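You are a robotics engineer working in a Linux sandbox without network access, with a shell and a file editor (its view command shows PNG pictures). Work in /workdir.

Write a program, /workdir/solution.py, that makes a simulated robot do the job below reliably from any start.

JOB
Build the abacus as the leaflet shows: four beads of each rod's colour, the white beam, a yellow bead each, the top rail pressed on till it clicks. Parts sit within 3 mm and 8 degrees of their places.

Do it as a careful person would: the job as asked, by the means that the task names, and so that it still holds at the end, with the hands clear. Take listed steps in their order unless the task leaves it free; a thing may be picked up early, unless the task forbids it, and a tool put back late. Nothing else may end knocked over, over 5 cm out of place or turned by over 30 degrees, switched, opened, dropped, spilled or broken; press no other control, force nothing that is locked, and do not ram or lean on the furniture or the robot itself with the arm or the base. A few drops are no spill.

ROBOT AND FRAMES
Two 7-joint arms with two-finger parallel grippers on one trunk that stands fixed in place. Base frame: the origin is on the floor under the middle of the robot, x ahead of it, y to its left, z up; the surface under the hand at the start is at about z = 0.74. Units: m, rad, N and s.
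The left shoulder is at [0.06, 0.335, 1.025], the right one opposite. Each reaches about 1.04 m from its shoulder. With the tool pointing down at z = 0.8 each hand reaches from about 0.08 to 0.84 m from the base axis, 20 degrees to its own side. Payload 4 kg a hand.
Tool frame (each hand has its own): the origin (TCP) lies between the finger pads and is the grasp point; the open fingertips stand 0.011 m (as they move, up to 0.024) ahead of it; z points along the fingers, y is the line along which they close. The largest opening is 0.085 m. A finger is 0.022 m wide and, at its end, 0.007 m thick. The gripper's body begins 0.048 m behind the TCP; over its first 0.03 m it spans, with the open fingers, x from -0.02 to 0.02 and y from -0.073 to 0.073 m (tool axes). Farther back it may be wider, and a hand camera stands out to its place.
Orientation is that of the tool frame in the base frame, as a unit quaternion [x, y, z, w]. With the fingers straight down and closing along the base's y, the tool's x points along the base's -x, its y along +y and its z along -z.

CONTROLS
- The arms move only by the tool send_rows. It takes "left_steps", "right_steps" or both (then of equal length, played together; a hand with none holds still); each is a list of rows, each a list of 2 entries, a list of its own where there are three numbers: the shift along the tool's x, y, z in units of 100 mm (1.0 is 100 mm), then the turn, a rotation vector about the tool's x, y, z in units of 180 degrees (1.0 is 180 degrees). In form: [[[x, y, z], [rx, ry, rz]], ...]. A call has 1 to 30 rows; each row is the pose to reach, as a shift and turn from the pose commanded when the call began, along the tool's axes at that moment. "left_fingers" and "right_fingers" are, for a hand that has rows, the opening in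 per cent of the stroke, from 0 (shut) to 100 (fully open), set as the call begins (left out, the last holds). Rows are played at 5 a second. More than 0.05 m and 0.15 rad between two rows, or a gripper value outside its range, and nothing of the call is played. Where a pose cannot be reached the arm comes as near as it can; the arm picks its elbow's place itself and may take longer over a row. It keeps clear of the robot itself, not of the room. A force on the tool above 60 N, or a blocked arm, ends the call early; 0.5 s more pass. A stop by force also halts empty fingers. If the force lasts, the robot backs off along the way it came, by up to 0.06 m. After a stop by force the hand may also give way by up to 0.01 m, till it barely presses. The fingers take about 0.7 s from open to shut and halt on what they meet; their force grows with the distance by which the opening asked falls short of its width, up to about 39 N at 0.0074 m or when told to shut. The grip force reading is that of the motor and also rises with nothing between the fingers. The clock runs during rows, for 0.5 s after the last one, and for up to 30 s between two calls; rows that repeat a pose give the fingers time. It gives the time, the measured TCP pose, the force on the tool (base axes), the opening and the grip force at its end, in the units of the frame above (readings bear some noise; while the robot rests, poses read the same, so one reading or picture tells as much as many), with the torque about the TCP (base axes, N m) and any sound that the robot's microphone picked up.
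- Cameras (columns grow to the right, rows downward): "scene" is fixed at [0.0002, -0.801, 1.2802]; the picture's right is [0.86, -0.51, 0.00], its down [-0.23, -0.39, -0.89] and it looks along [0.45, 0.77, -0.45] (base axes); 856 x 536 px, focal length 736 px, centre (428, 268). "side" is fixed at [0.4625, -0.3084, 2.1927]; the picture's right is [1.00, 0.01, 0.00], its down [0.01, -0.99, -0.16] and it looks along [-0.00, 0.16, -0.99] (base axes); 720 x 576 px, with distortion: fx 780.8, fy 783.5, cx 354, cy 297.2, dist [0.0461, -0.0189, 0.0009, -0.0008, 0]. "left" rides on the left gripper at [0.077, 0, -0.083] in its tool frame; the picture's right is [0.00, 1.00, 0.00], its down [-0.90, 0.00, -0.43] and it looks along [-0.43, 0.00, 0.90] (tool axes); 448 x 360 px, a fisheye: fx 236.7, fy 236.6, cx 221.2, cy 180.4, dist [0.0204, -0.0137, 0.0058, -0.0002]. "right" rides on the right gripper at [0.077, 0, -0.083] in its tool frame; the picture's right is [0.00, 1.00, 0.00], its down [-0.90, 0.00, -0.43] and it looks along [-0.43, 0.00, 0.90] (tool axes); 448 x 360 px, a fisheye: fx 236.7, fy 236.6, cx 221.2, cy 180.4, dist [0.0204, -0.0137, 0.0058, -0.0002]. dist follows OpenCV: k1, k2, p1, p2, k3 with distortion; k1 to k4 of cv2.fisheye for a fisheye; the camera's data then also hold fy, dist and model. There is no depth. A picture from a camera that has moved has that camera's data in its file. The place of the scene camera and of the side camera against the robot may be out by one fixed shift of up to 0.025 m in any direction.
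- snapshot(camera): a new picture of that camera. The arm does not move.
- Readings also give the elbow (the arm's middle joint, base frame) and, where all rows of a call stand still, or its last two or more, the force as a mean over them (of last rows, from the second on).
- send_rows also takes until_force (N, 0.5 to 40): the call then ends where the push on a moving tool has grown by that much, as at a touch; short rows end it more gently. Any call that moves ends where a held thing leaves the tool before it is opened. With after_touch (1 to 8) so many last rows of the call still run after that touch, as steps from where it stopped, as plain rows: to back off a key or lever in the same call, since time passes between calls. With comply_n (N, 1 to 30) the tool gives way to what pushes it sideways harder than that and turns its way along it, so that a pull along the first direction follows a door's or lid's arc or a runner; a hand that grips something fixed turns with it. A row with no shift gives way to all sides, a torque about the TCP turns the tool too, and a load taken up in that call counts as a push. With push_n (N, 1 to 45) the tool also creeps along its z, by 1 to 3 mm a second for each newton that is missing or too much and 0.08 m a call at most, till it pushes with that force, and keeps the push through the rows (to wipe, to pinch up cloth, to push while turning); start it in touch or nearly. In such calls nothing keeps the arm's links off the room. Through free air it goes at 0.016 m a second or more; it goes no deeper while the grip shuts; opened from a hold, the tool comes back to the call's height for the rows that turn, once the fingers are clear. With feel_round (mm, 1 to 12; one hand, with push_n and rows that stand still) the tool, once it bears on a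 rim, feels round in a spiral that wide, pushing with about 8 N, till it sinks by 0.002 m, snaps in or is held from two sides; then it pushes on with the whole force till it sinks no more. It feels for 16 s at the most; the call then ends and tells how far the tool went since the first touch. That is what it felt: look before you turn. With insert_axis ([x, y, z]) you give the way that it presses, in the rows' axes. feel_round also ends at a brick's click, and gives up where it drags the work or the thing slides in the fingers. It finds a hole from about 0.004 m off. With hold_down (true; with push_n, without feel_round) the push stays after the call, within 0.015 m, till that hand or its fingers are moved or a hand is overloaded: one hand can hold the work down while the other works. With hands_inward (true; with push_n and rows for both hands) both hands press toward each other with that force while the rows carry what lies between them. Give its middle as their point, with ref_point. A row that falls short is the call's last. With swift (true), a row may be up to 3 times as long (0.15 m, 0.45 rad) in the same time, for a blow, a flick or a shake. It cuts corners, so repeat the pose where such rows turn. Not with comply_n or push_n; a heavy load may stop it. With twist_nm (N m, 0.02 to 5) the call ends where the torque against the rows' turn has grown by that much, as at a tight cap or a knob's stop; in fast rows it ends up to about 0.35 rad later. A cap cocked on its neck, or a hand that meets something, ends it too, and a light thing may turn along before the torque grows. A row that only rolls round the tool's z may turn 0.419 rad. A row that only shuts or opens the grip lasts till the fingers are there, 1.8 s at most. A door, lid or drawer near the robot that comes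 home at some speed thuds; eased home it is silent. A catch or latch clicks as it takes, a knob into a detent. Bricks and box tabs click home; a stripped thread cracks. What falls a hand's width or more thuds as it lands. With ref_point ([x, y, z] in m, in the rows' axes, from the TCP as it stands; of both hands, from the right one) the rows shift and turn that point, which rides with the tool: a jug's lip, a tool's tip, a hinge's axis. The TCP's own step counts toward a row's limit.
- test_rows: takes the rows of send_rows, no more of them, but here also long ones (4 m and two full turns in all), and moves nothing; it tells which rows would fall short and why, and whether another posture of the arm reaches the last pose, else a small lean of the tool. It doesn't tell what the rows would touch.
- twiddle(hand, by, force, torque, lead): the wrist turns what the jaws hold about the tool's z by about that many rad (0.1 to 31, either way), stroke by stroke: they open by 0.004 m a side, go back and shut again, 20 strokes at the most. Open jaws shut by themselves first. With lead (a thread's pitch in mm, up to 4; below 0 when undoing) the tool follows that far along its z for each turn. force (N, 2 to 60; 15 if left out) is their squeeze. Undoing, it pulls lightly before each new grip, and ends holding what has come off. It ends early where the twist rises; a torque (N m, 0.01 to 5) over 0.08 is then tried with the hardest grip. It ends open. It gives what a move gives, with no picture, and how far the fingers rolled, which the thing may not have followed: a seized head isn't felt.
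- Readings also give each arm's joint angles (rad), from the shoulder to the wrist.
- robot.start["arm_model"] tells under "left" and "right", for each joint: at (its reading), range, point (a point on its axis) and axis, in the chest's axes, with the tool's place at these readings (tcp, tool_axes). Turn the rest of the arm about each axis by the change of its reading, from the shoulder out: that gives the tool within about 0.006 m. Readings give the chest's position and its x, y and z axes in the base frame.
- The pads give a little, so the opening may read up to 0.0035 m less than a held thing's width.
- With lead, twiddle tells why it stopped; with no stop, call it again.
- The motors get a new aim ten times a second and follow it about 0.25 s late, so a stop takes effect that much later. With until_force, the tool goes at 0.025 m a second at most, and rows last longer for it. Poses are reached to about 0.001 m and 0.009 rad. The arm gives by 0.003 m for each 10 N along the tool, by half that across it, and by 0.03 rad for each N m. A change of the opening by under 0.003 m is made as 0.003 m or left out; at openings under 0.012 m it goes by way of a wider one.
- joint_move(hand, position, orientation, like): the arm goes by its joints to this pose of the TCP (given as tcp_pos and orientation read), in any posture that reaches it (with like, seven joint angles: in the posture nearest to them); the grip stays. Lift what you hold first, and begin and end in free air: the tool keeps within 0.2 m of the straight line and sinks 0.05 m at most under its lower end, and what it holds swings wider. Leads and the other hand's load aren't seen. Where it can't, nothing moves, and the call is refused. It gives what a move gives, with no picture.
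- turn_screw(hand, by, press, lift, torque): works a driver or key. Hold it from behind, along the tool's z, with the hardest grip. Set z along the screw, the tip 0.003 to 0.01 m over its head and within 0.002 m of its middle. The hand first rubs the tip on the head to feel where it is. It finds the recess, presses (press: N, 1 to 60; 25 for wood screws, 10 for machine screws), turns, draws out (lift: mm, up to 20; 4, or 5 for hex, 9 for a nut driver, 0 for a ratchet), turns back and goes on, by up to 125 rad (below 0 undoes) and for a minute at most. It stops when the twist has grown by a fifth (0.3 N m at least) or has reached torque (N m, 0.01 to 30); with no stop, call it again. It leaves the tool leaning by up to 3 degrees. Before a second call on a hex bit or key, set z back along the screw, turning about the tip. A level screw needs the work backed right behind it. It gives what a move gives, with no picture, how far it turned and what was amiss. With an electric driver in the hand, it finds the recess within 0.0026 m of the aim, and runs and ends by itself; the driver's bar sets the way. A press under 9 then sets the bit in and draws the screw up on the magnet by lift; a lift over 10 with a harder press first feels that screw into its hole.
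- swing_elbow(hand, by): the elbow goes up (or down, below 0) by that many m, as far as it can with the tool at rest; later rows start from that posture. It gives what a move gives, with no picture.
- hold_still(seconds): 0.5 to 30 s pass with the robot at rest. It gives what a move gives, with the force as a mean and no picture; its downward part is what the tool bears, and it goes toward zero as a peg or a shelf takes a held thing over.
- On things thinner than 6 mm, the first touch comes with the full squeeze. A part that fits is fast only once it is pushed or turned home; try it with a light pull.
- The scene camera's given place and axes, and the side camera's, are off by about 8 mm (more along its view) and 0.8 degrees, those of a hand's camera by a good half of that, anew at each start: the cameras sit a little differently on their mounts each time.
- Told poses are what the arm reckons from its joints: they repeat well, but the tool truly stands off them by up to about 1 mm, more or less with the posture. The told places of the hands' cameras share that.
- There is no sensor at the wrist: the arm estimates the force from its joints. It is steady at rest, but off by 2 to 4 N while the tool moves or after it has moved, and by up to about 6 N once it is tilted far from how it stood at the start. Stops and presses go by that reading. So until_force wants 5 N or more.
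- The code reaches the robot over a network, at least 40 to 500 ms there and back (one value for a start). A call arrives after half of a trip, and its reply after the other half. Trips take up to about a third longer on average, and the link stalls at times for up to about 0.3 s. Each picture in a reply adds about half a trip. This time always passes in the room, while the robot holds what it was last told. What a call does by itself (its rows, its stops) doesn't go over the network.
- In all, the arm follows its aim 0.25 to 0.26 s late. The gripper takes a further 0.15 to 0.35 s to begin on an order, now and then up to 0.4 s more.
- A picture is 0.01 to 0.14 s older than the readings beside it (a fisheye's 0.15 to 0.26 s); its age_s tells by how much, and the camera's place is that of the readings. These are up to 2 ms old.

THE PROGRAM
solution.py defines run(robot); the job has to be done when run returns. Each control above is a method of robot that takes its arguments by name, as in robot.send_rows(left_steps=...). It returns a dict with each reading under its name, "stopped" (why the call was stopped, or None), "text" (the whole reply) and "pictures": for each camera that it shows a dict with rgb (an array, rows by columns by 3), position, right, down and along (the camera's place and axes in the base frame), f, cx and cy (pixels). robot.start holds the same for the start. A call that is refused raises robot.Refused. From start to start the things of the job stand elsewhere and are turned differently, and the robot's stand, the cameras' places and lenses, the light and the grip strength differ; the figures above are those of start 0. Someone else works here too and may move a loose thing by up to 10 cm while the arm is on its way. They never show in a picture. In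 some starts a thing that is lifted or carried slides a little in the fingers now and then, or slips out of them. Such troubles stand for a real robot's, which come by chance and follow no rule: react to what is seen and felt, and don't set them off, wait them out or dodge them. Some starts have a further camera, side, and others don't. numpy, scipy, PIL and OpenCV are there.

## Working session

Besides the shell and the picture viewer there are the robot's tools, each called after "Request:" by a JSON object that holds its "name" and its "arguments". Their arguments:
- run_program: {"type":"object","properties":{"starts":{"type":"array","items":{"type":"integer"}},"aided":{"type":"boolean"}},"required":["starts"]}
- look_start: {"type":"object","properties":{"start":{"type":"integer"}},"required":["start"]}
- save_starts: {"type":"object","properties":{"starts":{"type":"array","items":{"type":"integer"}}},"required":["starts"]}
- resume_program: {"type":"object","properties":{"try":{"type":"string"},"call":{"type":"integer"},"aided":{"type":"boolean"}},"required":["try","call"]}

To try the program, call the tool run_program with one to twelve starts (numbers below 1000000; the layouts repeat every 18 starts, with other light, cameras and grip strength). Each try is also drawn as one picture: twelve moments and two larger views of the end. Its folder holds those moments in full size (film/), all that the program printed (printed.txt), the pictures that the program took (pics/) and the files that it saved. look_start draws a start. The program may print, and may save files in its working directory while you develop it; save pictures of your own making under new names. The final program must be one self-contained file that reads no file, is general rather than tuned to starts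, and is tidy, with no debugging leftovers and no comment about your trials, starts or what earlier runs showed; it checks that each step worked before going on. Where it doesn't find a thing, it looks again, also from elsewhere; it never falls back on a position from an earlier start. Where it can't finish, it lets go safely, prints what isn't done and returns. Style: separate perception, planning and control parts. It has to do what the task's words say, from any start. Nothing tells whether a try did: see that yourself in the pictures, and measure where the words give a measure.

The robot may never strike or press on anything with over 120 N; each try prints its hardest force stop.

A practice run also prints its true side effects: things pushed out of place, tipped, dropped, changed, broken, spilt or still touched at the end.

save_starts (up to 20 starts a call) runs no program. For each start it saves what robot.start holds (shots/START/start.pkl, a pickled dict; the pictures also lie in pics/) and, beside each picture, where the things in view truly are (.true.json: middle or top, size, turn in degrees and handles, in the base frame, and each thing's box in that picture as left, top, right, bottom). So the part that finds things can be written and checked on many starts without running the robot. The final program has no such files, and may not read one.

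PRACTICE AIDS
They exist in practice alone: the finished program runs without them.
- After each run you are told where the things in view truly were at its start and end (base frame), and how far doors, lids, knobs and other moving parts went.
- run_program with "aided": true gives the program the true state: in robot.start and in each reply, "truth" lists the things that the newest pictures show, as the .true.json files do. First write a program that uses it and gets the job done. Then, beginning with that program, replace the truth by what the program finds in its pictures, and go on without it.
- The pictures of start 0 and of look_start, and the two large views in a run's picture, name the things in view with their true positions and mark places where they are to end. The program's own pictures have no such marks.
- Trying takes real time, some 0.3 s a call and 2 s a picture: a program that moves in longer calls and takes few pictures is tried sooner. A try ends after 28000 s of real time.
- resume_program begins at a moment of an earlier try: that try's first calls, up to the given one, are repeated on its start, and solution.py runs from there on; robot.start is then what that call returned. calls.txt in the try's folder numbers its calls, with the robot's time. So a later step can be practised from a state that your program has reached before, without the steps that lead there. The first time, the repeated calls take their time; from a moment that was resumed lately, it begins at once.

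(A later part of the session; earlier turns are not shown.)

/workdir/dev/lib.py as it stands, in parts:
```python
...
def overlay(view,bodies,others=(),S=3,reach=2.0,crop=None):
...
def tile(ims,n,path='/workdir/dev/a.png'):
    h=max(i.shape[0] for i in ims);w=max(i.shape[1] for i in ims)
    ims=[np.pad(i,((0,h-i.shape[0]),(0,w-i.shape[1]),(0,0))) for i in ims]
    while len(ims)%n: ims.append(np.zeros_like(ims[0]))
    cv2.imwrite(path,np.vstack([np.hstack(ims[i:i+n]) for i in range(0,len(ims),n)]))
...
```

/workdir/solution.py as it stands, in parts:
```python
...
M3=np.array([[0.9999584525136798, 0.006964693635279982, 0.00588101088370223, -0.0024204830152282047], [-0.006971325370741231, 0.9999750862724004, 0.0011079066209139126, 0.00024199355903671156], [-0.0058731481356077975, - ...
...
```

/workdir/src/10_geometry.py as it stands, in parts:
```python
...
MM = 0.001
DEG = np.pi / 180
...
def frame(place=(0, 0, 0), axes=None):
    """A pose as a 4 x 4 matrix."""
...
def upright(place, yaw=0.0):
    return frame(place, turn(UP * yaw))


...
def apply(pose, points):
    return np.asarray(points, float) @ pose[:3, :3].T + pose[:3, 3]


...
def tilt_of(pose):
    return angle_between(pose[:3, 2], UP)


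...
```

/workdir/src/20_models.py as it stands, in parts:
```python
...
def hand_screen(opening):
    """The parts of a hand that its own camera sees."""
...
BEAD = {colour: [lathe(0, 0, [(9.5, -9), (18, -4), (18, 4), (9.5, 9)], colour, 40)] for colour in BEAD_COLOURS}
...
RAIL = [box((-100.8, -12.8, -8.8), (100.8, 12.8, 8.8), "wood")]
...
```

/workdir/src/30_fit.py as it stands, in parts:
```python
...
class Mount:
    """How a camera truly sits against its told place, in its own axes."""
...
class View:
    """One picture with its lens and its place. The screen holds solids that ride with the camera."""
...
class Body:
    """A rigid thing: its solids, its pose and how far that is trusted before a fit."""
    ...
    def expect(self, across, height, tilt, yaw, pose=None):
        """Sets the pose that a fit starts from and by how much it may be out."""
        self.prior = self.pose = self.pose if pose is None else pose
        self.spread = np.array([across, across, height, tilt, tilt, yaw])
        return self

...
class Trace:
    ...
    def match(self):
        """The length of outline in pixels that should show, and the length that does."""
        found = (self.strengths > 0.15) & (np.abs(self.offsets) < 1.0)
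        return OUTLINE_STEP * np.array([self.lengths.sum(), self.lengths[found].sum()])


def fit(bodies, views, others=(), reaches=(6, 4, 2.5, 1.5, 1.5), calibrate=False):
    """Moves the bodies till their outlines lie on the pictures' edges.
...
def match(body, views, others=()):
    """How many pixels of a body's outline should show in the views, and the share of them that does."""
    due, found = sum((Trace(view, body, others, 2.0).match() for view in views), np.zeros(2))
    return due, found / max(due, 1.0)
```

Request:
{"name": "resume_program", "arguments": {"try": "006_start3", "call": 88}}

```text
start 3: the program ran to its end; ended at 202 s after 56 calls; force stops 0; side effects: none; picture: runs/007_start3/film.png
truly, at the start (base frame, m): abacus base middle [0.556, -0.005, 0.824], turned -161.0 degrees; red bead middle [0.796, 0.25, 0.757], turned -112.0 degrees; red bead middle [0.768, 0.103, 0.752], turned -60.0 degrees; red bead middle [0.83, 0.317, 0.753], turned -120.0 degrees; red bead middle [0.622, -0.208, 0.757], turned -67.0 degrees; yellow bead middle [0.687, 0.132, 0.757], turned 134.0 degrees; blue bead middle [0.706, 0.243, 0.757], turned -11.0 degrees; blue bead middle [0.765, 0.182, 0.757], turned -123.0 degrees; blue bead middle [0.386, 0.203, 0.749], turned 53.0 degrees; blue bead middle [0.606, -0.444, 0.749], turned -70.0 degrees; yellow bead middle [0.533, 0.31, 0.757], turned -149.0 degrees; green bead middle [0.816, -0.292, 0.752], turned 100.0 degrees; green bead middle [0.554, 0.248, 0.757], turned 101.0 degrees; green bead middle [0.673, -0.263, 0.757], turned 98.0 degrees; green bead middle [0.475, -0.434, 0.749], turned 73.0 degrees; yellow bead middle [0.51, -0.239, 0.757], turned 155.0 degrees
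truly, at the end (base frame, m): abacus base middle [0.556, -0.005, 0.824], turned -161.0 degrees; red bead middle [0.796, 0.25, 0.757], turned -112.0 degrees; red bead middle [0.768, 0.103, 0.752], turned -60.0 degrees; red bead middle [0.83, 0.317, 0.753], turned -120.0 degrees; red bead middle [0.598, 0.009, 0.775], turned -73.0 degrees; yellow bead middle [0.687, 0.132, 0.757], turned 134.0 degrees; blue bead middle [0.706, 0.243, 0.757], turned -11.0 degrees; blue bead middle [0.765, 0.182, 0.757], turned -123.0 degrees; blue bead middle [0.386, 0.203, 0.749], turned 53.0 degrees; blue bead middle [0.555, -0.006, 0.775], turned -59.0 degrees; yellow bead middle [0.533, 0.31, 0.757], turned -149.0 degrees; green bead middle [0.815, -0.292, 0.752], turned 100.0 degrees; green bead middle [0.554, 0.248, 0.757], turned 101.0 degrees; green bead middle [0.513, -0.02, 0.775], turned 113.0 degrees; green bead middle [0.475, -0.434, 0.749], turned 73.0 degrees; yellow bead middle [0.51, -0.239, 0.757], turned 155.0 degrees
[1.025, 0.946, 1.079, 1.124, -0.798, 1.485, 0.237] [-0.7, -1.1, -1.2] 0.026 38.8 ['heard']
['heard: snap', "stopped in row 11 (right hand): the force on the tool changed by as much as was asked; the commanded pose now lies on the row's line, as far along as the tool got"]
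z -0.0014954994814184719 [-0.7, -1.1, -1.2]
grip 50 0.0425 0.1 [0.3, -0.8, -0.7] ['clock: 166.8']
go right 168.5 [0.3 0.3 1. ] [-0.005  0.001  0.003] None [0.988, 0.888, 1.077, 0.984, -0.745, 1.623, 0.173] [-1.2, -1.0, -0.8] 0.0425 0.0 []
[]
grip 0 0.0 29.0 [-1.0, -0.3, -1.0] ['clock: 171.8']
go right 175.2 [-0.1 -0.5 15.7] [ 0.002 -0.006 -0.005] stopped in row 14 (right hand): the force on the tool changed by as much as was asked; the commanded pose now lies on the row's line, as far along as the tool got [1.005, 0.927, 1.065, 1.082, -0.775, 1.529, 0.223] [-2.1, 0.1, 2.4] 0.0 29.3 []
["stopped in row 14 (right hand): the force on the tool changed by as much as was asked; the commanded pose now lies on the row's line, as far along as the tool got"] 0.1994999999999999 [-2.1, 0.1, 2.4]
10 [] 0.1993999999999999 [-3.1, -0.6, 9.2]
20 [] 0.19919999999999993 [-6.5, -2.2, 19.7]
30 [] 0.19919999999999993 [-9.1, -3.4, 30.4]
45 [] 0.19909999999999994 [-11.1, -5.4, 45.4]
go right 187.0 [  0.4   1.3 -28.6] [-0.009 -0.012  0.003] None [0.99, 0.915, 1.047, 1.026, -0.742, 1.569, 0.178] [0.1, -0.4, 0.8] 0.0 29.3 []
go right 189.1 [-0.2  0.9 15.7] [-0.004 -0.005  0.003] stopped in row 7 (right hand): the force on the tool changed by as much as was asked; the commanded pose now lies on the row's line, as far along as the tool got [0.998, 0.918, 1.033, 1.075, -0.745, 1.518, 0.195] [0.0, 0.8, 1.4] 0.0 29.4 []
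["stopped in row 7 (right hand): the force on the tool changed by as much as was asked; the commanded pose now lies on the row's line, as far along as the tool got"] 0.1994999999999999 [0.0, 0.8, 1.4]
go right 190.8 [ 0.1 -0.9  0.2] [ 0.006 -0.004  0.003] None [0.969, 0.873, 1.026, 0.988, -0.719, 1.609, 0.162] [-0.4, 1.4, -0.4] 0.0 29.1 []
grip 100 0.0848 0.1 [-0.5, 1.4, -0.4] ['clock: 193.7']
go right 195.5 [1.  0.  0.2] [ 0.001  0.002 -0.003] None [0.888, 0.85, 1.047, 1.054, -0.705, 1.581, 0.305] [-1.4, 1.3, -1.1] 0.0848 0.1 []
go right 199.2 [-0.5  0.5  0.1] [0.003 0.    0.002] None [0.88, 0.785, 0.71, 1.002, -0.48, 1.501, 1.604] [-0.7, -0.1, 0.4] 0.0848 0.0 []
go right 201.4 [ 0.8 -0.5  0.3] [-0.002  0.001 -0.003] None [0.449, 0.764, 0.531, 1.187, -0.778, 1.468, 2.047] [0.6, 1.8, -0.3] 0.0848 0.1 []
```

```bash
cd /workdir && cat runs/007_start3/printed.txt | cut -c1-330 | head -24; python - <<'E'
import pickle,cv2,numpy as np
L=[l for l in pickle.load(open('runs/007_start3/log.pkl','rb')) if l[0]=='snap']
print([(i,l[3],list(l[1]['pictures'])) for i,l in enumerate(L)])
S=[l[1]['pictures']['scene']['rgb'][...,::-1] for l in L if 'scene' in l[1]['pictures']]
cv2.imwrite('dev/b.png',np.vstack([np.hstack([S[1],S[2]]),np.hstack([S[3],S[6]])]))
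ims=[l[1]['pictures']['right']['rgb'][...,::-1] for l in L if 'right' in l[1]['pictures']]
ims=[ims[i] for i in (0,1,3,6,9,11,-2,-1)]
cv2.imwrite('dev/a.png',np.vstack([np.hstack(ims[i:i+4]) for i in (0,4)]))
E
```

```text
go right 129.1 [-0.2 -0.2 -0.9] [0.    0.    0.002] None [-0.087, 0.782, -0.363, 1.026, 0.258, 1.375, 1.422] [-0.3, 0.3, -0.4] 0.0473 0.1 []
go right 130.9 [ 0.6  1.  -0.2] [ 0.    -0.003  0.002] None [-0.04, 1.058, -0.325, 0.799, 0.293, 1.318, 1.45] [-0.2, -0.3, 1.6] 0.0473 0.0 []
go right 132.7 [-0.6  0.1  0.8] [-0.     0.006 -0.006] None [-0.023, 1.19, -0.316, 0.623, 0.295, 1.354, 1.492] [0.3, -0.4, 2.6] 0.0473 0.0 []
go right 135.5 [ 0.2  0.1 -0.2] [ 0.002 -0.004 -0.   ] None [-0.017, 1.234, -0.305, 0.644, 0.302, 1.295, 1.478] [-0.5, -0.5, -0.4] 0.0473 0.1 []
grip 0 0.026 38.7 [2.2, -0.6, 2.1] ['clock: 138.4']
go right 140.1 [-0.8 -0.4 -1.8] [ 0.004 -0.004 -0.   ] None [-0.042, 1.068, -0.318, 0.815, 0.291, 1.297, 1.452] [-0.2, 0.2, -0.5] 0.026 39.2 []
go right 142.8 [-0.3 -0.4  0.1] [-0.004  0.001  0.002] None [-0.087, 0.52, -0.401, 1.389, 0.204, 1.269, 1.323] [-0.2, -1.5, 0.8] 0.026 38.7 []
go right 145.2 [-0.1 -0.1  0.1] [-0.004  0.001  0.002] None [0.089, 0.267, -0.485, 1.569, 0.126, 1.333, 1.061] [-1.0, -0.9, 2.3] 0.026 38.8 []
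go right 149.1 [  0.5  13.8 -13.2] [-0.164  0.229 -0.006] None [0.97, 0.742, 0.794, 1.066, 0.063, 2.049, 1.491] [-0.7, -0.5, -3.3] 0.026 38.8 []
go right 150.4 [  0.6  13.6 -62.1] [-0.562  0.802 -0.004] None [0.995, 0.757, 0.86, 1.066, 0.035, 2.049, 1.525] [-2.1, 0.1, -3.6] 0.026 39.0 []
go right 151.9 [  0.6  13.6 -11.3] [-0.162  0.218 -0.   ] None [1.025, 0.78, 0.935, 1.065, 0.012, 2.053, 1.564] [-2.1, -0.1, -4.1] 0.026 38.8 []
go right 154.0 [-0.8 -0.4  0.6] [-0.003  0.006 -0.003] None [1.073, 0.374, 0.937, 1.52, -0.307, 1.4, 1.536] [-0.4, -0.9, -0.2] 0.026 38.9 []
go right 157.1 [ 0.5 -0.5 -1.8] [-0.006 -0.001 -0.   ] None [0.951, 0.892, 1.105, 1.103, -0.763, 1.543, 0.304] [-0.8, -0.2, 0.7] 0.026 38.6 []
HELD [ 1.14164733  0.2642521  15.80895552] 0.7017746208753629 -161.39767937774394 (np.float64(399.55807135445843), np.float64(0.6992911005097433)) BASE [ 0.55617385 -0.00590391  0.74047447] -161.0160211138148 (np.float64(831.1113079786512), np.float64(0.34165761593442723))
go right 158.9 [0.6 0.1 0.1] [ 0.006 -0.004  0.001] None [0.998, 0.916, 1.073, 1.051, -0.773, 1.562, 0.208] [-0.3, 0.0, -0.2] 0.026 38.8 []
go right 160.4 [-0.7 -0.   1.4] [-0.001  0.001  0.001] None [1.014, 0.925, 1.068, 1.094, -0.773, 1.515, 0.218] [0.9, 0.4, 0.2] 0.026 38.5 []
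go right 163.9 [-0.2  0.1 18.5] [0.    0.004 0.001] stopped in row 11 (right hand): the force on the tool changed by as much as was asked; the commanded pose now lies on the row's line, as far along as the tool got [1.025, 0.946, 1.079, 1.124, -0.798, 1.485, 0.237] [-0.7, -1.1, -1.2] 0.026 38.8 ['heard']
['heard: snap', "stopped in row 11 (right hand): the force on the tool changed by as much as was asked; the commanded pose now lies on the row's line, as far along as the tool got"]
z -0.0014954994814184719 [-0.7, -1.1, -1.2]
grip 50 0.0425 0.1 [0.3, -0.8, -0.7] ['clock: 166.8']
go right 168.5 [0.3 0.3 1. ] [-0.005  0.001  0.003] None [0.988, 0.888, 1.077, 0.984, -0.745, 1.623, 0.173] [-1.2, -1.0, -0.8] 0.0425 0.0 []
[]
grip 0 0.0 29.0 [-1.0, -0.3, -1.0] ['clock: 171.8']
go right 175.2 [-0.1 -0.5 15.7] [ 0.002 -0.006 -0.005] stopped in row 14 (right hand): the force on the tool changed by as much as was asked; the commanded pose now lies on the row's line, as far along as the tool got [1.005, 0.927, 1.065, 1.082, -0.775, 1.529, 0.223] [-2.1, 0.1, 2.4] 0.0 29.3 []
[(0, 'pre', ['right']), (1, 'pre', ['right']), (2, 'at', ['right']), (3, 'held', ['right']), (4, 'lifted', ['right']), (5, 'lifted', ['right']), (6, 'rail', ['scene']), (7, 'rail', ['scene']), (8, 'rail', ['scene']), (9, 'beside', ['right']), (10, 'over', ['right']), (11, 'near', ['right']), (12, 'in', ['right']), (13, 'in', ['scene']), (14, 'open', ['right']), (15, 'after', ['right']), (16, 'after', ['scene']), (17, 'touch', ['right']), (18, 'pressed', ['scene']), (19, 'touch', ['right']), (20, 'end', ['right']), (21, 'end', ['right']), (22, 'end', ['right']), (23, 'end', ['right']), (24, 'end', ['scene'])]
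```

View /workdir/dev/a.png

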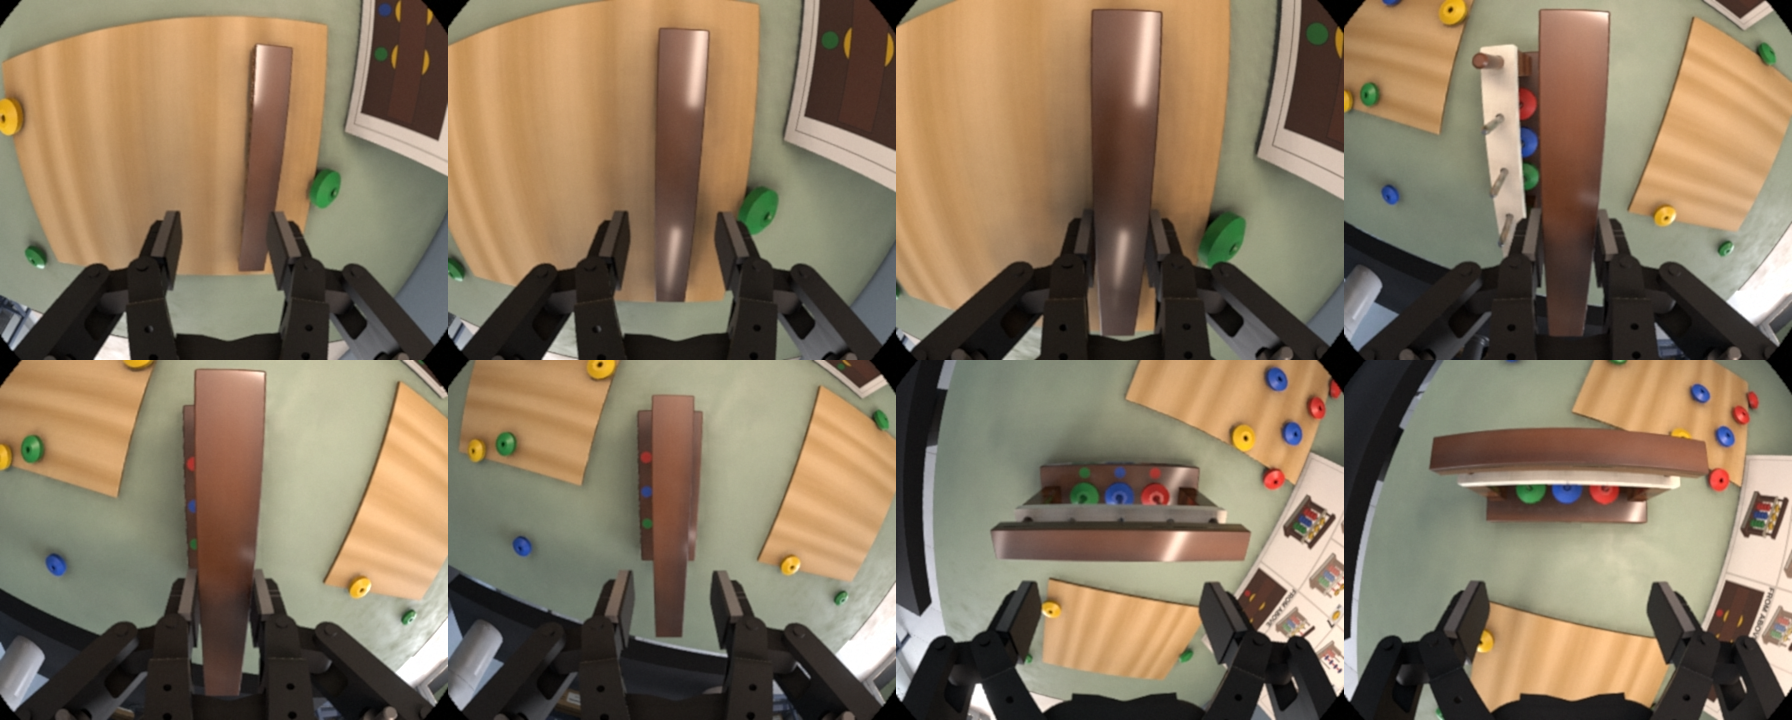

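View /workdir/dev/b.png

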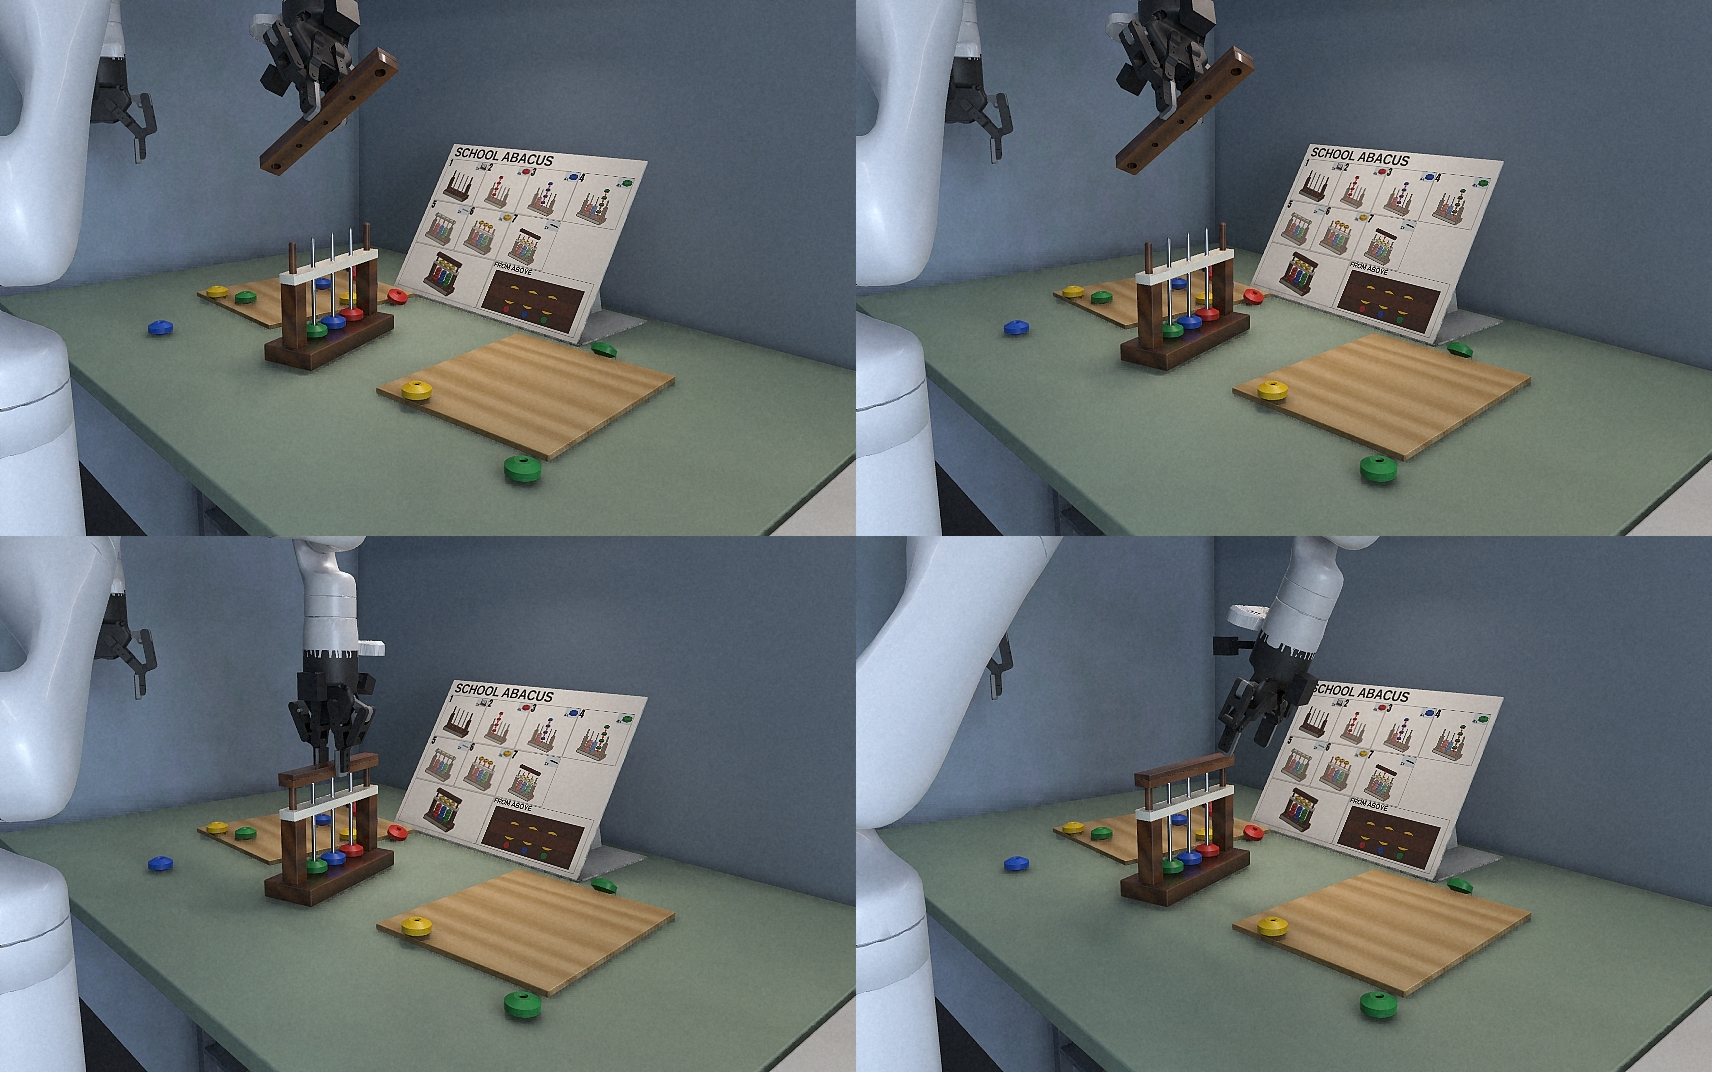

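```bash
cd /workdir && cat > dev/t10.py <<'E'
exec(open('dev/lib.py').read());exec(open('dev/m3.txt').read())
A=pickle.load(open('runs/006_start3/log.pkl','rb'));L=[l for l in A if l[0]=='snap']
B=pickle.load(open('runs/007_start3/log.pkl','rb'));L2=[l for l in B if l[0]=='snap']
print([ (k,r[1][k]) for r in B for k in r[1] if k=='heard'])
M=Mount();M.pose=M3
def V(l): return View(l[1]['pictures']['right'],M,hand_screen(l[2]['right_width']))
def tool(l): return frame(l[2]['right_tcp_pos'],Rotation.from_quat(l[2]['right_orientation']).as_matrix())
ims=[]
for i,c in ((4,'red'),(14,'green'),(24,'blue'),(23,'blue')):
    v=V(L[i]);b=Body(c,BEAD[c],frame(apply(tool(L[i]),[0,0,.016]))).expect(4*MM,4*MM,5*DEG,1)
    fit([b],[v],reaches=(8,5,3,2,1.5));print(match(b,[v]))
    ims.append(overlay(v,[b],S=5,crop=(165,180,285,280)))
v=V(L2[0]);b=Body('rail',RAIL,upright((0.7525,-0.2859,0.757),-85.4*DEG)).expect(4*MM,1*MM,1*DEG,2*DEG)
fit([b],[v]);print(b.place/MM,tilt_of(b.pose)/DEG,match(b,[v]));ims.append(overlay(v,[b],S=5,crop=(215,30,335,130)))
v=V(L2[9]);b=Body('rail',RAIL,upright(apply(tool(L2[9]),[0,0,.015]),-161*DEG)).expect(4*MM,4*MM,2*DEG,2*DEG)
fit([b],[v]);print(b.place/MM,tilt_of(b.pose)/DEG,match(b,[v]));ims.append(overlay(v,[b],S=2,crop=(100,0,400,250)))
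tile(ims,3)
E
python dev/t10.py; python - <<'E'
import re,numpy as np
e=[]
for l in open('/workdir/runs/006_start3/printed.txt'):
    m=re.match(r'go right \S+ \[(.*?)\] \[(.*?)\]',l)
    if m: e.append([float(x) for x in m[1].split()]+[1000*float(x) for x in m[2].split()])
c=np.cumsum(e,0);np.set_printoptions(precision=1,suppress=True);print(c[:30]);print(np.std(e,0),np.std(c,0))
E
```

```text
[('heard', 'snap')]
(np.float64(144.54938728968807), np.float64(0.8553603699592099))
(np.float64(144.71418226146076), np.float64(0.9748411536048336))
(np.float64(145.2661197198185), np.float64(0.48464502566165374))
(np.float64(149.63345201091303), np.float64(0.3775424618039276))
[ 753.88 -285.01  757.31] 0.7975676332712827 (np.float64(428.62654924176184), np.float64(0.7300116650459947))
[574.57 -54.07 945.89] 0.7214367463015994 (np.float64(399.54838643360495), np.float64(0.699298242471426))
[[  0.   -0.4   0.1   1.   -4.   -0. ]
 [  0.    0.2  -0.3  -2.    2.   -2. ]
 [  0.1  -0.1  -0.4   4.    3.   -4. ]
 [  0.3   1.    0.4   2.    1.    2. ]
 [ -0.6   0.6  -0.8   0.   -1.    0. ]
 [  0.2   0.6  -0.3  -4.   -2.   -2. ]
 [  0.    0.8  -0.3  -1.    5.   -4. ]
 [ -0.1   1.   -1.5  -5.    2.   -6. ]
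 [ -0.1   0.3  -0.3  -1.    1.   -4. ]
 [  0.9   0.3  -1.6  -5.    0.  -10. ]
 [  1.    1.2  -1.2  -1.    1.   -8. ]
 [  1.    0.9  -1.9   3.    2.   -6. ]
 [  1.5   1.   -1.6  -1.   -1.  -14. ]
 [  2.    2.6  -1.6   1.   -3.  -14. ]
 [  3.    2.   -1.6   3.   -5.  -12. ]
 [  2.7   1.9  -1.6   3.   -5.  -10. ]
 [  2.5   1.9  -1.2   3.   -7.   -8. ]
 [  2.5   1.9  -1.4   5.   -7.   -6. ]
 [  3.6   1.7  -2.5   3.   -3.   -8. ]
 [  4.2   2.1  -3.    2.   -5.   -7. ]
 [  3.5   1.8  -2.5   1.   -7.   -6. ]
 [  4.4   2.   -2.    5.   -8.   -5. ]
 [  2.7   1.9  -1.9   3.   -4.   -4. ]
 [  2.9   1.7  -2.    1.   -3.   -3. ]
 [  3.1   1.8  -1.8   7.   -5.   -2. ]
 [  3.3   2.2  -1.6   5.   -1.  -11. ]
 [  2.6   2.1  -1.2  -1.   -6.  -10. ]
 [  0.6   1.6  -2.5   2.   -6.   -6. ]
 [  0.9   2.4  -2.8   5.   -9.   -5. ]
 [  0.7   1.6  -2.8   3.   -5.   -4. ]]
[0.6 0.5 0.7 3.5 3.  3.2] [1.3 0.7 0.9 3.7 3.9 3.8]
```

View /workdir/dev/a.png

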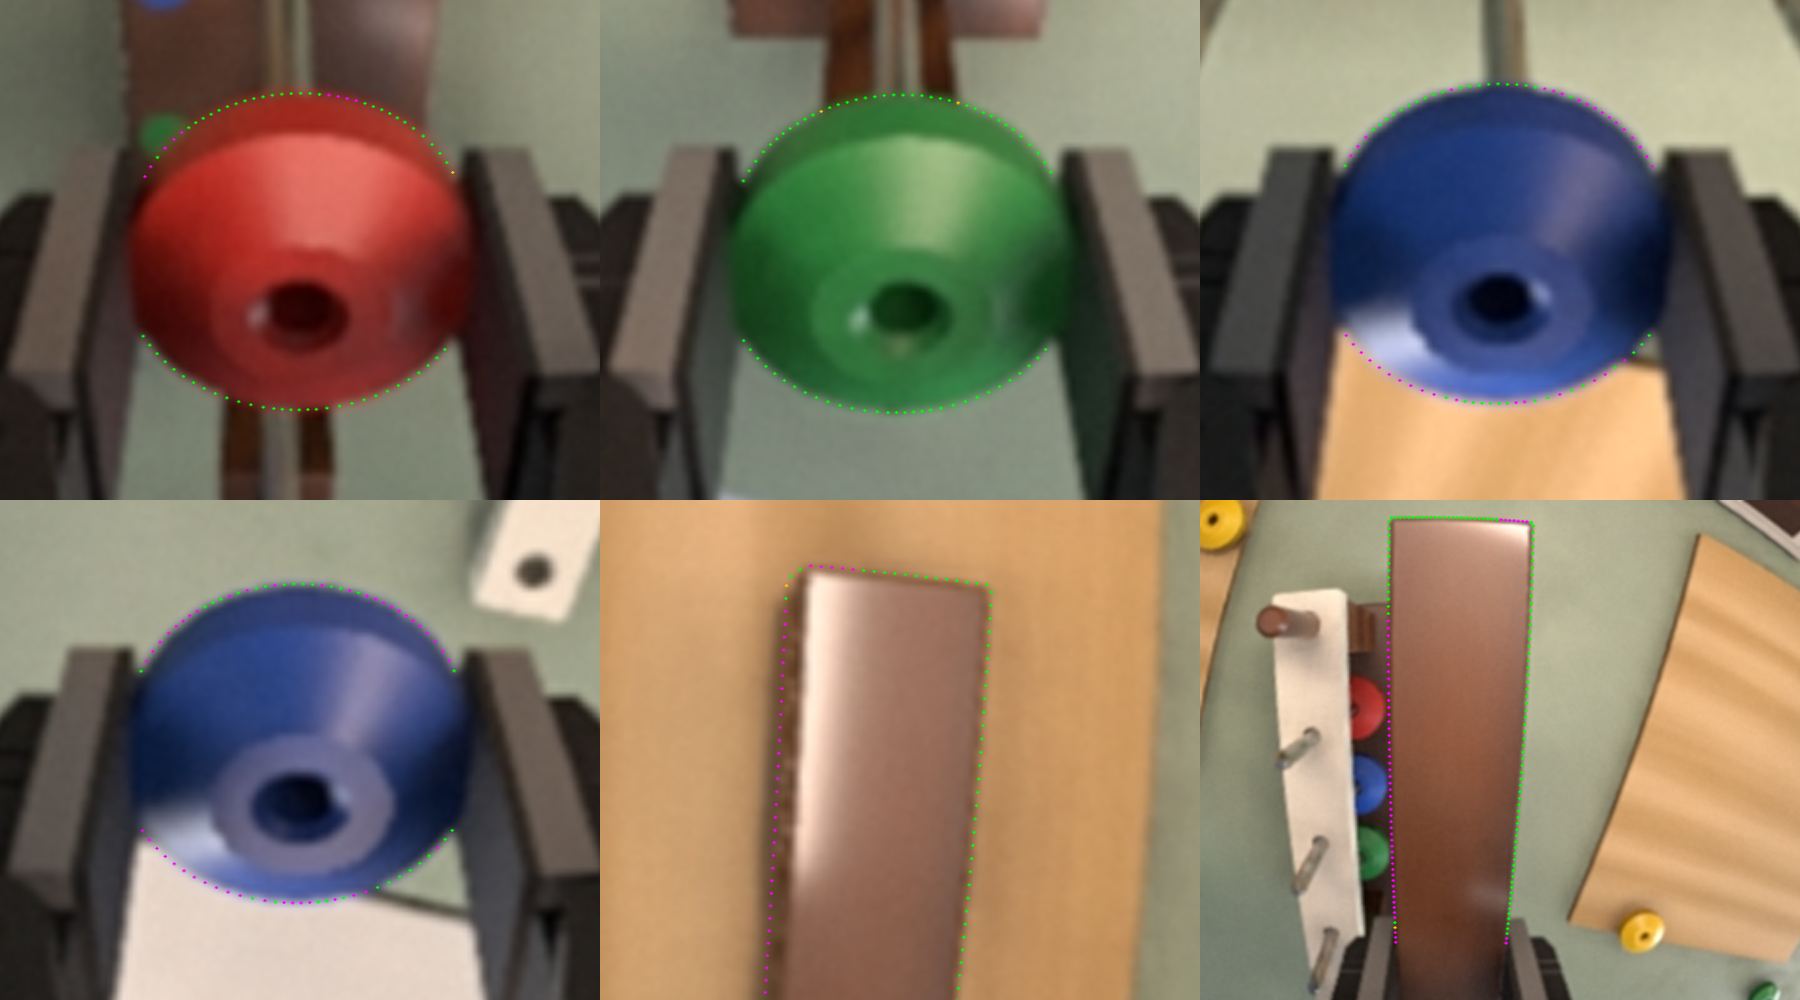

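```bash
cd /workdir && df -h . | tail -1 && cat runs/006_start3/pics/0*_right.json | head -c 700; echo; python - <<'E'
import pickle,numpy as np
s=pickle.load(open('shots/3/start.pkl','rb'))
print([k for k in s]); m=s['arm_model']['left']
for k in m: print(k,m[k])
print(s['left_elbow'],s['chest position'],s['chest axes'])
for i in range(0,38):
    s=pickle.load(open(f'shots/{i}/start.pkl','rb'))
    print(i,s['left_tcp_pos'],s['right_tcp_pos'],s['left_orientation'],s['left_joint angles'][2::4],s['right_joint angles'][2::4],s['chest position'],s['left_elbow'][1]) if i<20 else 0
E
```

```text
/dev/vda        252G  1.8G   80G   3% /
{"position": [0.3512, -0.1694, 1.1831], "right": [-0.0008, 1.0, -0.0006], "down": [0.9018, 0.001, 0.432], "along": [0.432, -0.0001, -0.9018], "f": 236.7, "cx": 221.2, "cy": 180.4, "fy": 236.6, "dist": [0.0204, -0.0137, 0.0058, -0.0002], "model": "fisheye", "age_s": 0.196}{"position": [0.6948, -0.1839, 0.9196], "right": [0.3277, -0.9448, 0.0033], "down": [-0.8555, -0.2952, 0.4255], "along": [-0.401, -0.1423, -0.9049], "f": 236.7, "cx": 221.2, "cy": 180.4, "fy": 236.6, "dist": [0.0204, -0.0137, 0.0058, -0.0002], "model": "fisheye", "age_s": 0.18}{"position": [0.6956, -0.185, 0.8556], "right": [0.3277, -0.9448, -0.0045], "down": [-0.8526, -0.2978, 0.4294], "along": [-0.407, -0.1368, -0.9031], "
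['stopped', 'text', 'clock', 'left_tcp_pos', 'left_orientation', 'left_force', 'left_moment', 'left_width', 'left_grasp_force', 'left_joint angles', 'left_elbow', 'right_tcp_pos', 'right_orientation', 'right_force', 'right_moment', 'right_width', 'right_grasp_force', 'right_joint angles', 'right_elbow', 'chest position', 'chest axes', 'pictures', 'arm_model']
at [-0.03403, 0.19321, -0.49148, 1.46765, 0.09111, 1.5022, 2.68571]
range [[-3.05433, 3.05433], [-2.19911, 2.19911], [-3.05433, 3.05433], [0.03491, 2.53073], [-3.05433, 3.05433], [-2.04204, 2.04204], [-3.05433, 3.05433]]
point [[0.06, 0.33, -0.1284], [0.0598, 0.3354, 0.0], [0.1, 0.3431, 0.2065], [0.1376, 0.3388, 0.4135], [0.3215, 0.2415, 0.4], [0.4164, 0.1948, 0.3929], [0.4165, 0.1946, 0.2255]]
axis [[0.0, 0.0, -1.0], [-0.0341, 0.9994, 0.0], [0.1919, 0.0065, 0.9814], [0.4329, 0.8969, -0.0906], [0.8958, -0.4392, -0.0674], [0.4402, 0.8979, 0.0001], [0.0011, -0.0004, -1.0]]
slides [False, False, False, False, False, False, False]
tcp [0.4166, 0.1945, 0.0834]
tool_axes [[-1.0, 0.0, -0.0011], [0.0, 1.0, -0.0004], [0.0011, -0.0004, -1.0]]
[0.1369, 0.339, 1.438] [0.0, 0.0001, 1.0246] [[1.0, 0.0004, 0.0], [-0.0004, 1.0, 0.0], [0.0, 0.0, 1.0]]
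0 [0.4379, 0.1409, 1.0445] [0.424, -0.1782, 1.0935] [0.0, 1.0, 0.0, 0.0] [-0.553, 2.506] [-0.822, 2.539] [0.0002, 0.0001, 1.0248] 0.3278
1 [0.434, 0.1506, 1.0849] [0.466, -0.2795, 1.0581] [0.0, 1.0, 0.0, -0.001] [-0.391, 2.597] [-1.415, 2.435] [-0.0002, -0.0, 1.0248] 0.3181
2 [0.4173, 0.1917, 1.0781] [0.4984, -0.2169, 1.0435] [0.002, 1.0, 0.0, 0.001] [-0.581, 2.649] [-1.094, 2.449] [-0.0001, -0.0001, 1.0248] 0.345
3 [0.4164, 0.1948, 1.1081] [0.428, -0.1691, 1.1012] [0.0, 1.0, 0.0, 0.001] [-0.492, 2.686] [-0.831, 2.508] [0.0, 0.0001, 1.0246] 0.339
4 [0.5064, 0.1964, 1.049] [0.4317, -0.1577, 1.077] [-0.001, 1.0, 0.001, 0.0] [-0.824, 2.539] [-0.724, 2.506] [0.0, 0.0, 1.0247] 0.3783
5 [0.516, 0.1701, 1.0242] [0.4835, -0.2468, 1.0223] [0.0, 1.0, 0.002, 0.0] [-0.845, 2.459] [-1.197, 2.442] [0.0, -0.0002, 1.0248] 0.37
6 [0.5106, 0.1862, 1.0326] [0.5157, -0.1704, 1.0314] [0.0, 1.0, 0.0, 0.0] [-0.74, 2.546] [-0.792, 2.489] [-0.0002, -0.0, 1.0247] 0.3648
7 [0.4407, 0.1309, 1.0502] [0.4179, -0.1916, 1.1075] [0.0, 1.0, 0.0, 0.0] [-0.541, 2.492] [-0.829, 2.585] [-0.0, 0.0002, 1.0248] 0.3229
8 [0.4671, 0.2785, 1.0438] [0.4361, -0.1458, 1.0719] [-0.001, 1.0, -0.001, 0.0] [-1.154, 2.587] [-0.696, 2.484] [0.0, -0.0, 1.0248] 0.4482
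9 [0.4785, 0.2581, 1.0346] [0.5177, -0.1645, 1.0249] [0.0, 1.0, 0.0, 0.0] [-0.466, 2.826] [-0.675, 2.529] [0.0001, 0.0, 1.0248] 0.358
10 [0.4931, 0.3869, 1.0506] [0.4547, -0.07, 1.0587] [0.0, 1.0, 0.0, 0.0] [1.019, -2.651] [-0.33, 2.449] [-0.0002, 0.0, 1.0249] 0.2459
11 [0.506, 0.3465, 1.0414] [0.5131, -0.1785, 1.0069] [0.0, 1.0, 0.0, 0.001] [1.11, -2.681] [-0.827, 2.471] [-0.0, -0.0, 1.0248] 0.2141
12 [0.4434, 0.1214, 1.0422] [0.4839, -0.2482, 1.0671] [0.0, 1.0, 0.0, 0.0] [-0.651, 2.424] [-1.166, 2.512] [-0.0001, 0.0001, 1.0248] 0.3291
13 [0.4626, 0.2854, 1.0534] [0.4359, -0.1459, 1.0551] [-0.001, 1.0, 0.0, 0.0] [-1.178, 2.604] [-0.733, 2.459] [-0.0002, 0.0002, 1.0247] 0.4501
14 [0.418, 0.1915, 1.0827] [0.4366, -0.1432, 1.0481] [0.0, 1.0, 0.0, 0.0] [-0.681, 2.62] [-0.632, 2.489] [-0.0002, -0.0001, 1.0247] 0.3519
15 [0.3981, 0.2306, 1.107] [0.4533, -0.0759, 1.1025] [0.001, 1.0, 0.0, 0.001] [-1.576, 2.33] [-0.276, 2.485] [0.0, -0.0, 1.0249] 0.4631
16 [0.5039, 0.2041, 1.0214] [0.4626, -0.2862, 1.073] [-0.001, 1.0, 0.0, 0.001] [-0.651, 2.616] [-1.405, 2.478] [-0.0, -0.0001, 1.0248] 0.3631
17 [0.4728, 0.2683, 1.0038] [0.4288, -0.1661, 1.0929] [0.0, 1.0, -0.001, 0.0] [1.648, 2.309] [-0.782, 2.515] [0.0, 0.0001, 1.0249] 0.504
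18 [0.4261, 0.1713, 1.0903] [0.4169, -0.1931, 1.1049] [0.0, 1.0, 0.0, 0.0] [-0.546, 2.602] [-0.901, 2.564] [0.0, 0.0001, 1.0247] 0.3371
19 [0.4262, 0.1725, 1.0607] [0.3962, -0.233, 1.1097] [-0.001, 1.0, 0.0, 0.0] [-0.649, 2.564] [-1.325, 2.548] [-0.0, -0.0001, 1.0248] 0.3461
```

```bash
cd /workdir && python - <<'E'
import pickle,numpy as np
for i in range(0,38):
    s=pickle.load(open(f'shots/{i}/start.pkl','rb'))
    print(i,s['left_joint angles'],s['left_elbow'],'|',s['right_joint angles'],s['right_elbow'][1])
E
```

```text
0 [0.066, 0.333, -0.553, 1.513, 0.178, 1.346, 2.506] [0.1951, 0.3278, 1.4231] | [-0.218, 0.284, -0.822, 1.468, 0.208, 1.478, 2.539] -0.3619
1 [0.157, 0.274, -0.391, 1.435, 0.103, 1.454, 2.597] [0.171, 0.3181, 1.4309] | [-0.702, 0.6, -1.415, 1.51, 0.593, 1.534, 2.435] -0.488
2 [-0.094, 0.218, -0.581, 1.546, 0.122, 1.412, 2.649] [0.1469, 0.345, 1.436] | [-0.387, 0.565, -1.094, 1.407, 0.501, 1.466, 2.449] -0.4219
3 [-0.035, 0.194, -0.492, 1.468, 0.091, 1.503, 2.686] [0.1369, 0.339, 1.438] | [-0.188, 0.304, -0.831, 1.422, 0.225, 1.51, 2.508] -0.3601
4 [-0.204, 0.503, -0.824, 1.349, 0.365, 1.445, 2.539] [0.253, 0.3783, 1.3959] | [-0.091, 0.314, -0.724, 1.466, 0.208, 1.44, 2.506] -0.348
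5 [-0.147, 0.569, -0.845, 1.346, 0.422, 1.41, 2.459] [0.2791, 0.37, 1.382] | [-0.531, 0.579, -1.197, 1.527, 0.541, 1.407, 2.442] -0.4519
6 [-0.141, 0.506, -0.74, 1.367, 0.339, 1.396, 2.546] [0.2569, 0.3648, 1.3951] | [-0.124, 0.546, -0.792, 1.332, 0.386, 1.417, 2.489] -0.3641
7 [0.099, 0.346, -0.541, 1.477, 0.18, 1.37, 2.492] [0.1989, 0.3229, 1.422] | [-0.265, 0.251, -0.829, 1.457, 0.185, 1.513, 2.585] -0.3631
8 [-0.628, 0.476, -1.154, 1.543, 0.436, 1.407, 2.587] [0.2061, 0.4482, 1.4011] | [-0.038, 0.333, -0.696, 1.454, 0.215, 1.431, 2.484] -0.3422
9 [-0.169, 0.332, -0.466, 1.534, 0.152, 1.311, 2.826] [0.191, 0.358, 1.4239] | [-0.054, 0.529, -0.675, 1.339, 0.326, 1.386, 2.529] -0.348
10 [0.541, 0.421, 1.019, 1.491, -0.358, 1.429, -2.651] [0.2162, 0.2459, 1.407] | [0.372, 0.417, -0.33, 1.312, 0.133, 1.433, 2.449] -0.274
11 [0.66, 0.483, 1.11, 1.485, -0.435, 1.438, -2.681] [0.2241, 0.2141, 1.3949] | [-0.169, 0.564, -0.827, 1.408, 0.415, 1.349, 2.471] -0.374
12 [0.052, 0.389, -0.651, 1.471, 0.237, 1.361, 2.424] [0.216, 0.3291, 1.4159] | [-0.513, 0.52, -1.166, 1.417, 0.475, 1.508, 2.512] -0.4382
13 [-0.663, 0.463, -1.178, 1.536, 0.429, 1.431, 2.604] [0.1978, 0.4501, 1.4041] | [-0.065, 0.351, -0.733, 1.496, 0.237, 1.386, 2.459] -0.346
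14 [-0.166, 0.234, -0.681, 1.529, 0.148, 1.431, 2.62] [0.1511, 0.3519, 1.4351] | [0.007, 0.34, -0.632, 1.51, 0.202, 1.358, 2.489] -0.3361
15 [-0.747, 0.466, -1.576, 1.538, 0.466, 1.602, 2.33] [0.1859, 0.4631, 1.4041] | [0.4, 0.391, -0.276, 1.203, 0.103, 1.56, 2.485] -0.2729
16 [-0.143, 0.464, -0.651, 1.438, 0.283, 1.333, 2.616] [0.242, 0.3631, 1.4028] | [-0.723, 0.565, -1.405, 1.484, 0.557, 1.559, 2.478] -0.4842
17 [2.396, -0.709, 1.648, 1.67, 0.712, 1.443, 2.309] [0.266, 0.504, 1.348] | [-0.15, 0.304, -0.782, 1.44, 0.213, 1.485, 2.515] -0.355
18 [-0.009, 0.251, -0.546, 1.464, 0.131, 1.463, 2.602] [0.161, 0.3371, 1.4328] | [-0.319, 0.265, -0.901, 1.466, 0.206, 1.51, 2.564] -0.3699
19 [-0.087, 0.278, -0.649, 1.546, 0.169, 1.374, 2.564] [0.171, 0.3461, 1.4301] | [-0.731, 0.293, -1.325, 1.538, 0.284, 1.531, 2.548] -0.4148
20 [-0.178, 0.571, -0.853, 1.396, 0.429, 1.365, 2.457] [0.2779, 0.377, 1.3809] | [-0.464, 0.56, -1.164, 1.424, 0.511, 1.484, 2.457] -0.4358
21 [-0.028, 0.29, -0.593, 1.545, 0.164, 1.36, 2.557] [0.1769, 0.3399, 1.429] | [-0.143, 0.318, -0.773, 1.508, 0.222, 1.407, 2.499] -0.3549
22 [-0.12, 0.466, -0.663, 1.361, 0.284, 1.408, 2.606] [0.2432, 0.359, 1.4022] | [-0.058, 0.347, -0.726, 1.482, 0.232, 1.4, 2.463] -0.345
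23 [-0.093, 0.316, -0.705, 1.536, 0.206, 1.367, 2.513] [0.185, 0.3491, 1.4259] | [-0.276, 0.267, -0.857, 1.489, 0.202, 1.477, 2.562] -0.3659
24 [-0.159, 0.389, -0.534, 1.527, 0.202, 1.281, 2.742] [0.2132, 0.361, 1.415] | [0.033, 0.286, -0.571, 1.367, 0.155, 1.531, 2.548] -0.332
25 [-0.154, 0.342, -0.845, 1.422, 0.253, 1.489, 2.459] [0.194, 0.3579, 1.423] | [-0.182, 0.302, -0.817, 1.431, 0.218, 1.501, 2.515] -0.359
26 [2.368, -0.775, 1.388, 1.522, 0.771, 1.735, 2.246] [0.275, 0.5249, 1.3298] | [0.134, 0.585, -0.552, 1.216, 0.298, 1.417, 2.487] -0.3058
27 [-0.382, 0.496, -0.932, 1.513, 0.403, 1.335, 2.553] [0.239, 0.4101, 1.397] | [-0.168, 0.539, -0.805, 1.391, 0.387, 1.374, 2.501] -0.3719
28 [2.328, -0.735, 1.358, 1.463, 0.735, 1.792, 2.297] [0.258, 0.5251, 1.341] | [0.206, 0.415, -0.517, 1.41, 0.204, 1.37, 2.416] -0.302
29 [-0.305, 0.393, -0.698, 1.55, 0.258, 1.295, 2.716] [0.2079, 0.384, 1.4151] | [0.251, 0.375, -0.442, 1.293, 0.157, 1.506, 2.466] -0.2981
30 [-0.024, 0.197, -0.483, 1.492, 0.093, 1.473, 2.681] [0.139, 0.338, 1.438] | [-0.297, 0.492, -0.913, 1.361, 0.384, 1.47, 2.548] -0.3941
31 [-0.621, 0.574, -1.307, 1.496, 0.555, 1.492, 2.452] [0.2361, 0.468, 1.3809] | [0.271, 0.374, -0.419, 1.253, 0.148, 1.545, 2.475] -0.2949
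32 [-0.026, 0.166, -0.44, 1.492, 0.07, 1.499, 2.728] [0.127, 0.3382, 1.4402] | [-0.232, 0.284, -0.845, 1.442, 0.213, 1.511, 2.538] -0.3631
33 [2.349, -0.824, 1.396, 1.621, 0.81, 1.663, 2.204] [0.2809, 0.54, 1.315] | [0.318, 0.393, -0.354, 1.368, 0.133, 1.403, 2.473] -0.2861
34 [-0.178, 0.358, -0.86, 1.525, 0.274, 1.384, 2.44] [0.1989, 0.363, 1.421] | [-0.766, 0.695, -1.51, 1.634, 0.696, 1.482, 2.342] -0.5211
35 [-0.234, 0.529, -0.84, 1.452, 0.396, 1.335, 2.513] [0.2612, 0.386, 1.39] | [-0.152, 0.312, -0.777, 1.497, 0.22, 1.419, 2.506] -0.356
36 [-0.124, 0.372, -0.857, 1.408, 0.278, 1.485, 2.417] [0.2071, 0.3559, 1.418] | [-0.312, 0.525, -0.969, 1.384, 0.431, 1.45, 2.501] -0.4011
37 [-0.073, 0.426, -0.546, 1.372, 0.218, 1.407, 2.672] [0.2299, 0.3491, 1.4092] | [-0.25, 0.515, -0.86, 1.412, 0.389, 1.393, 2.525] -0.3871
```

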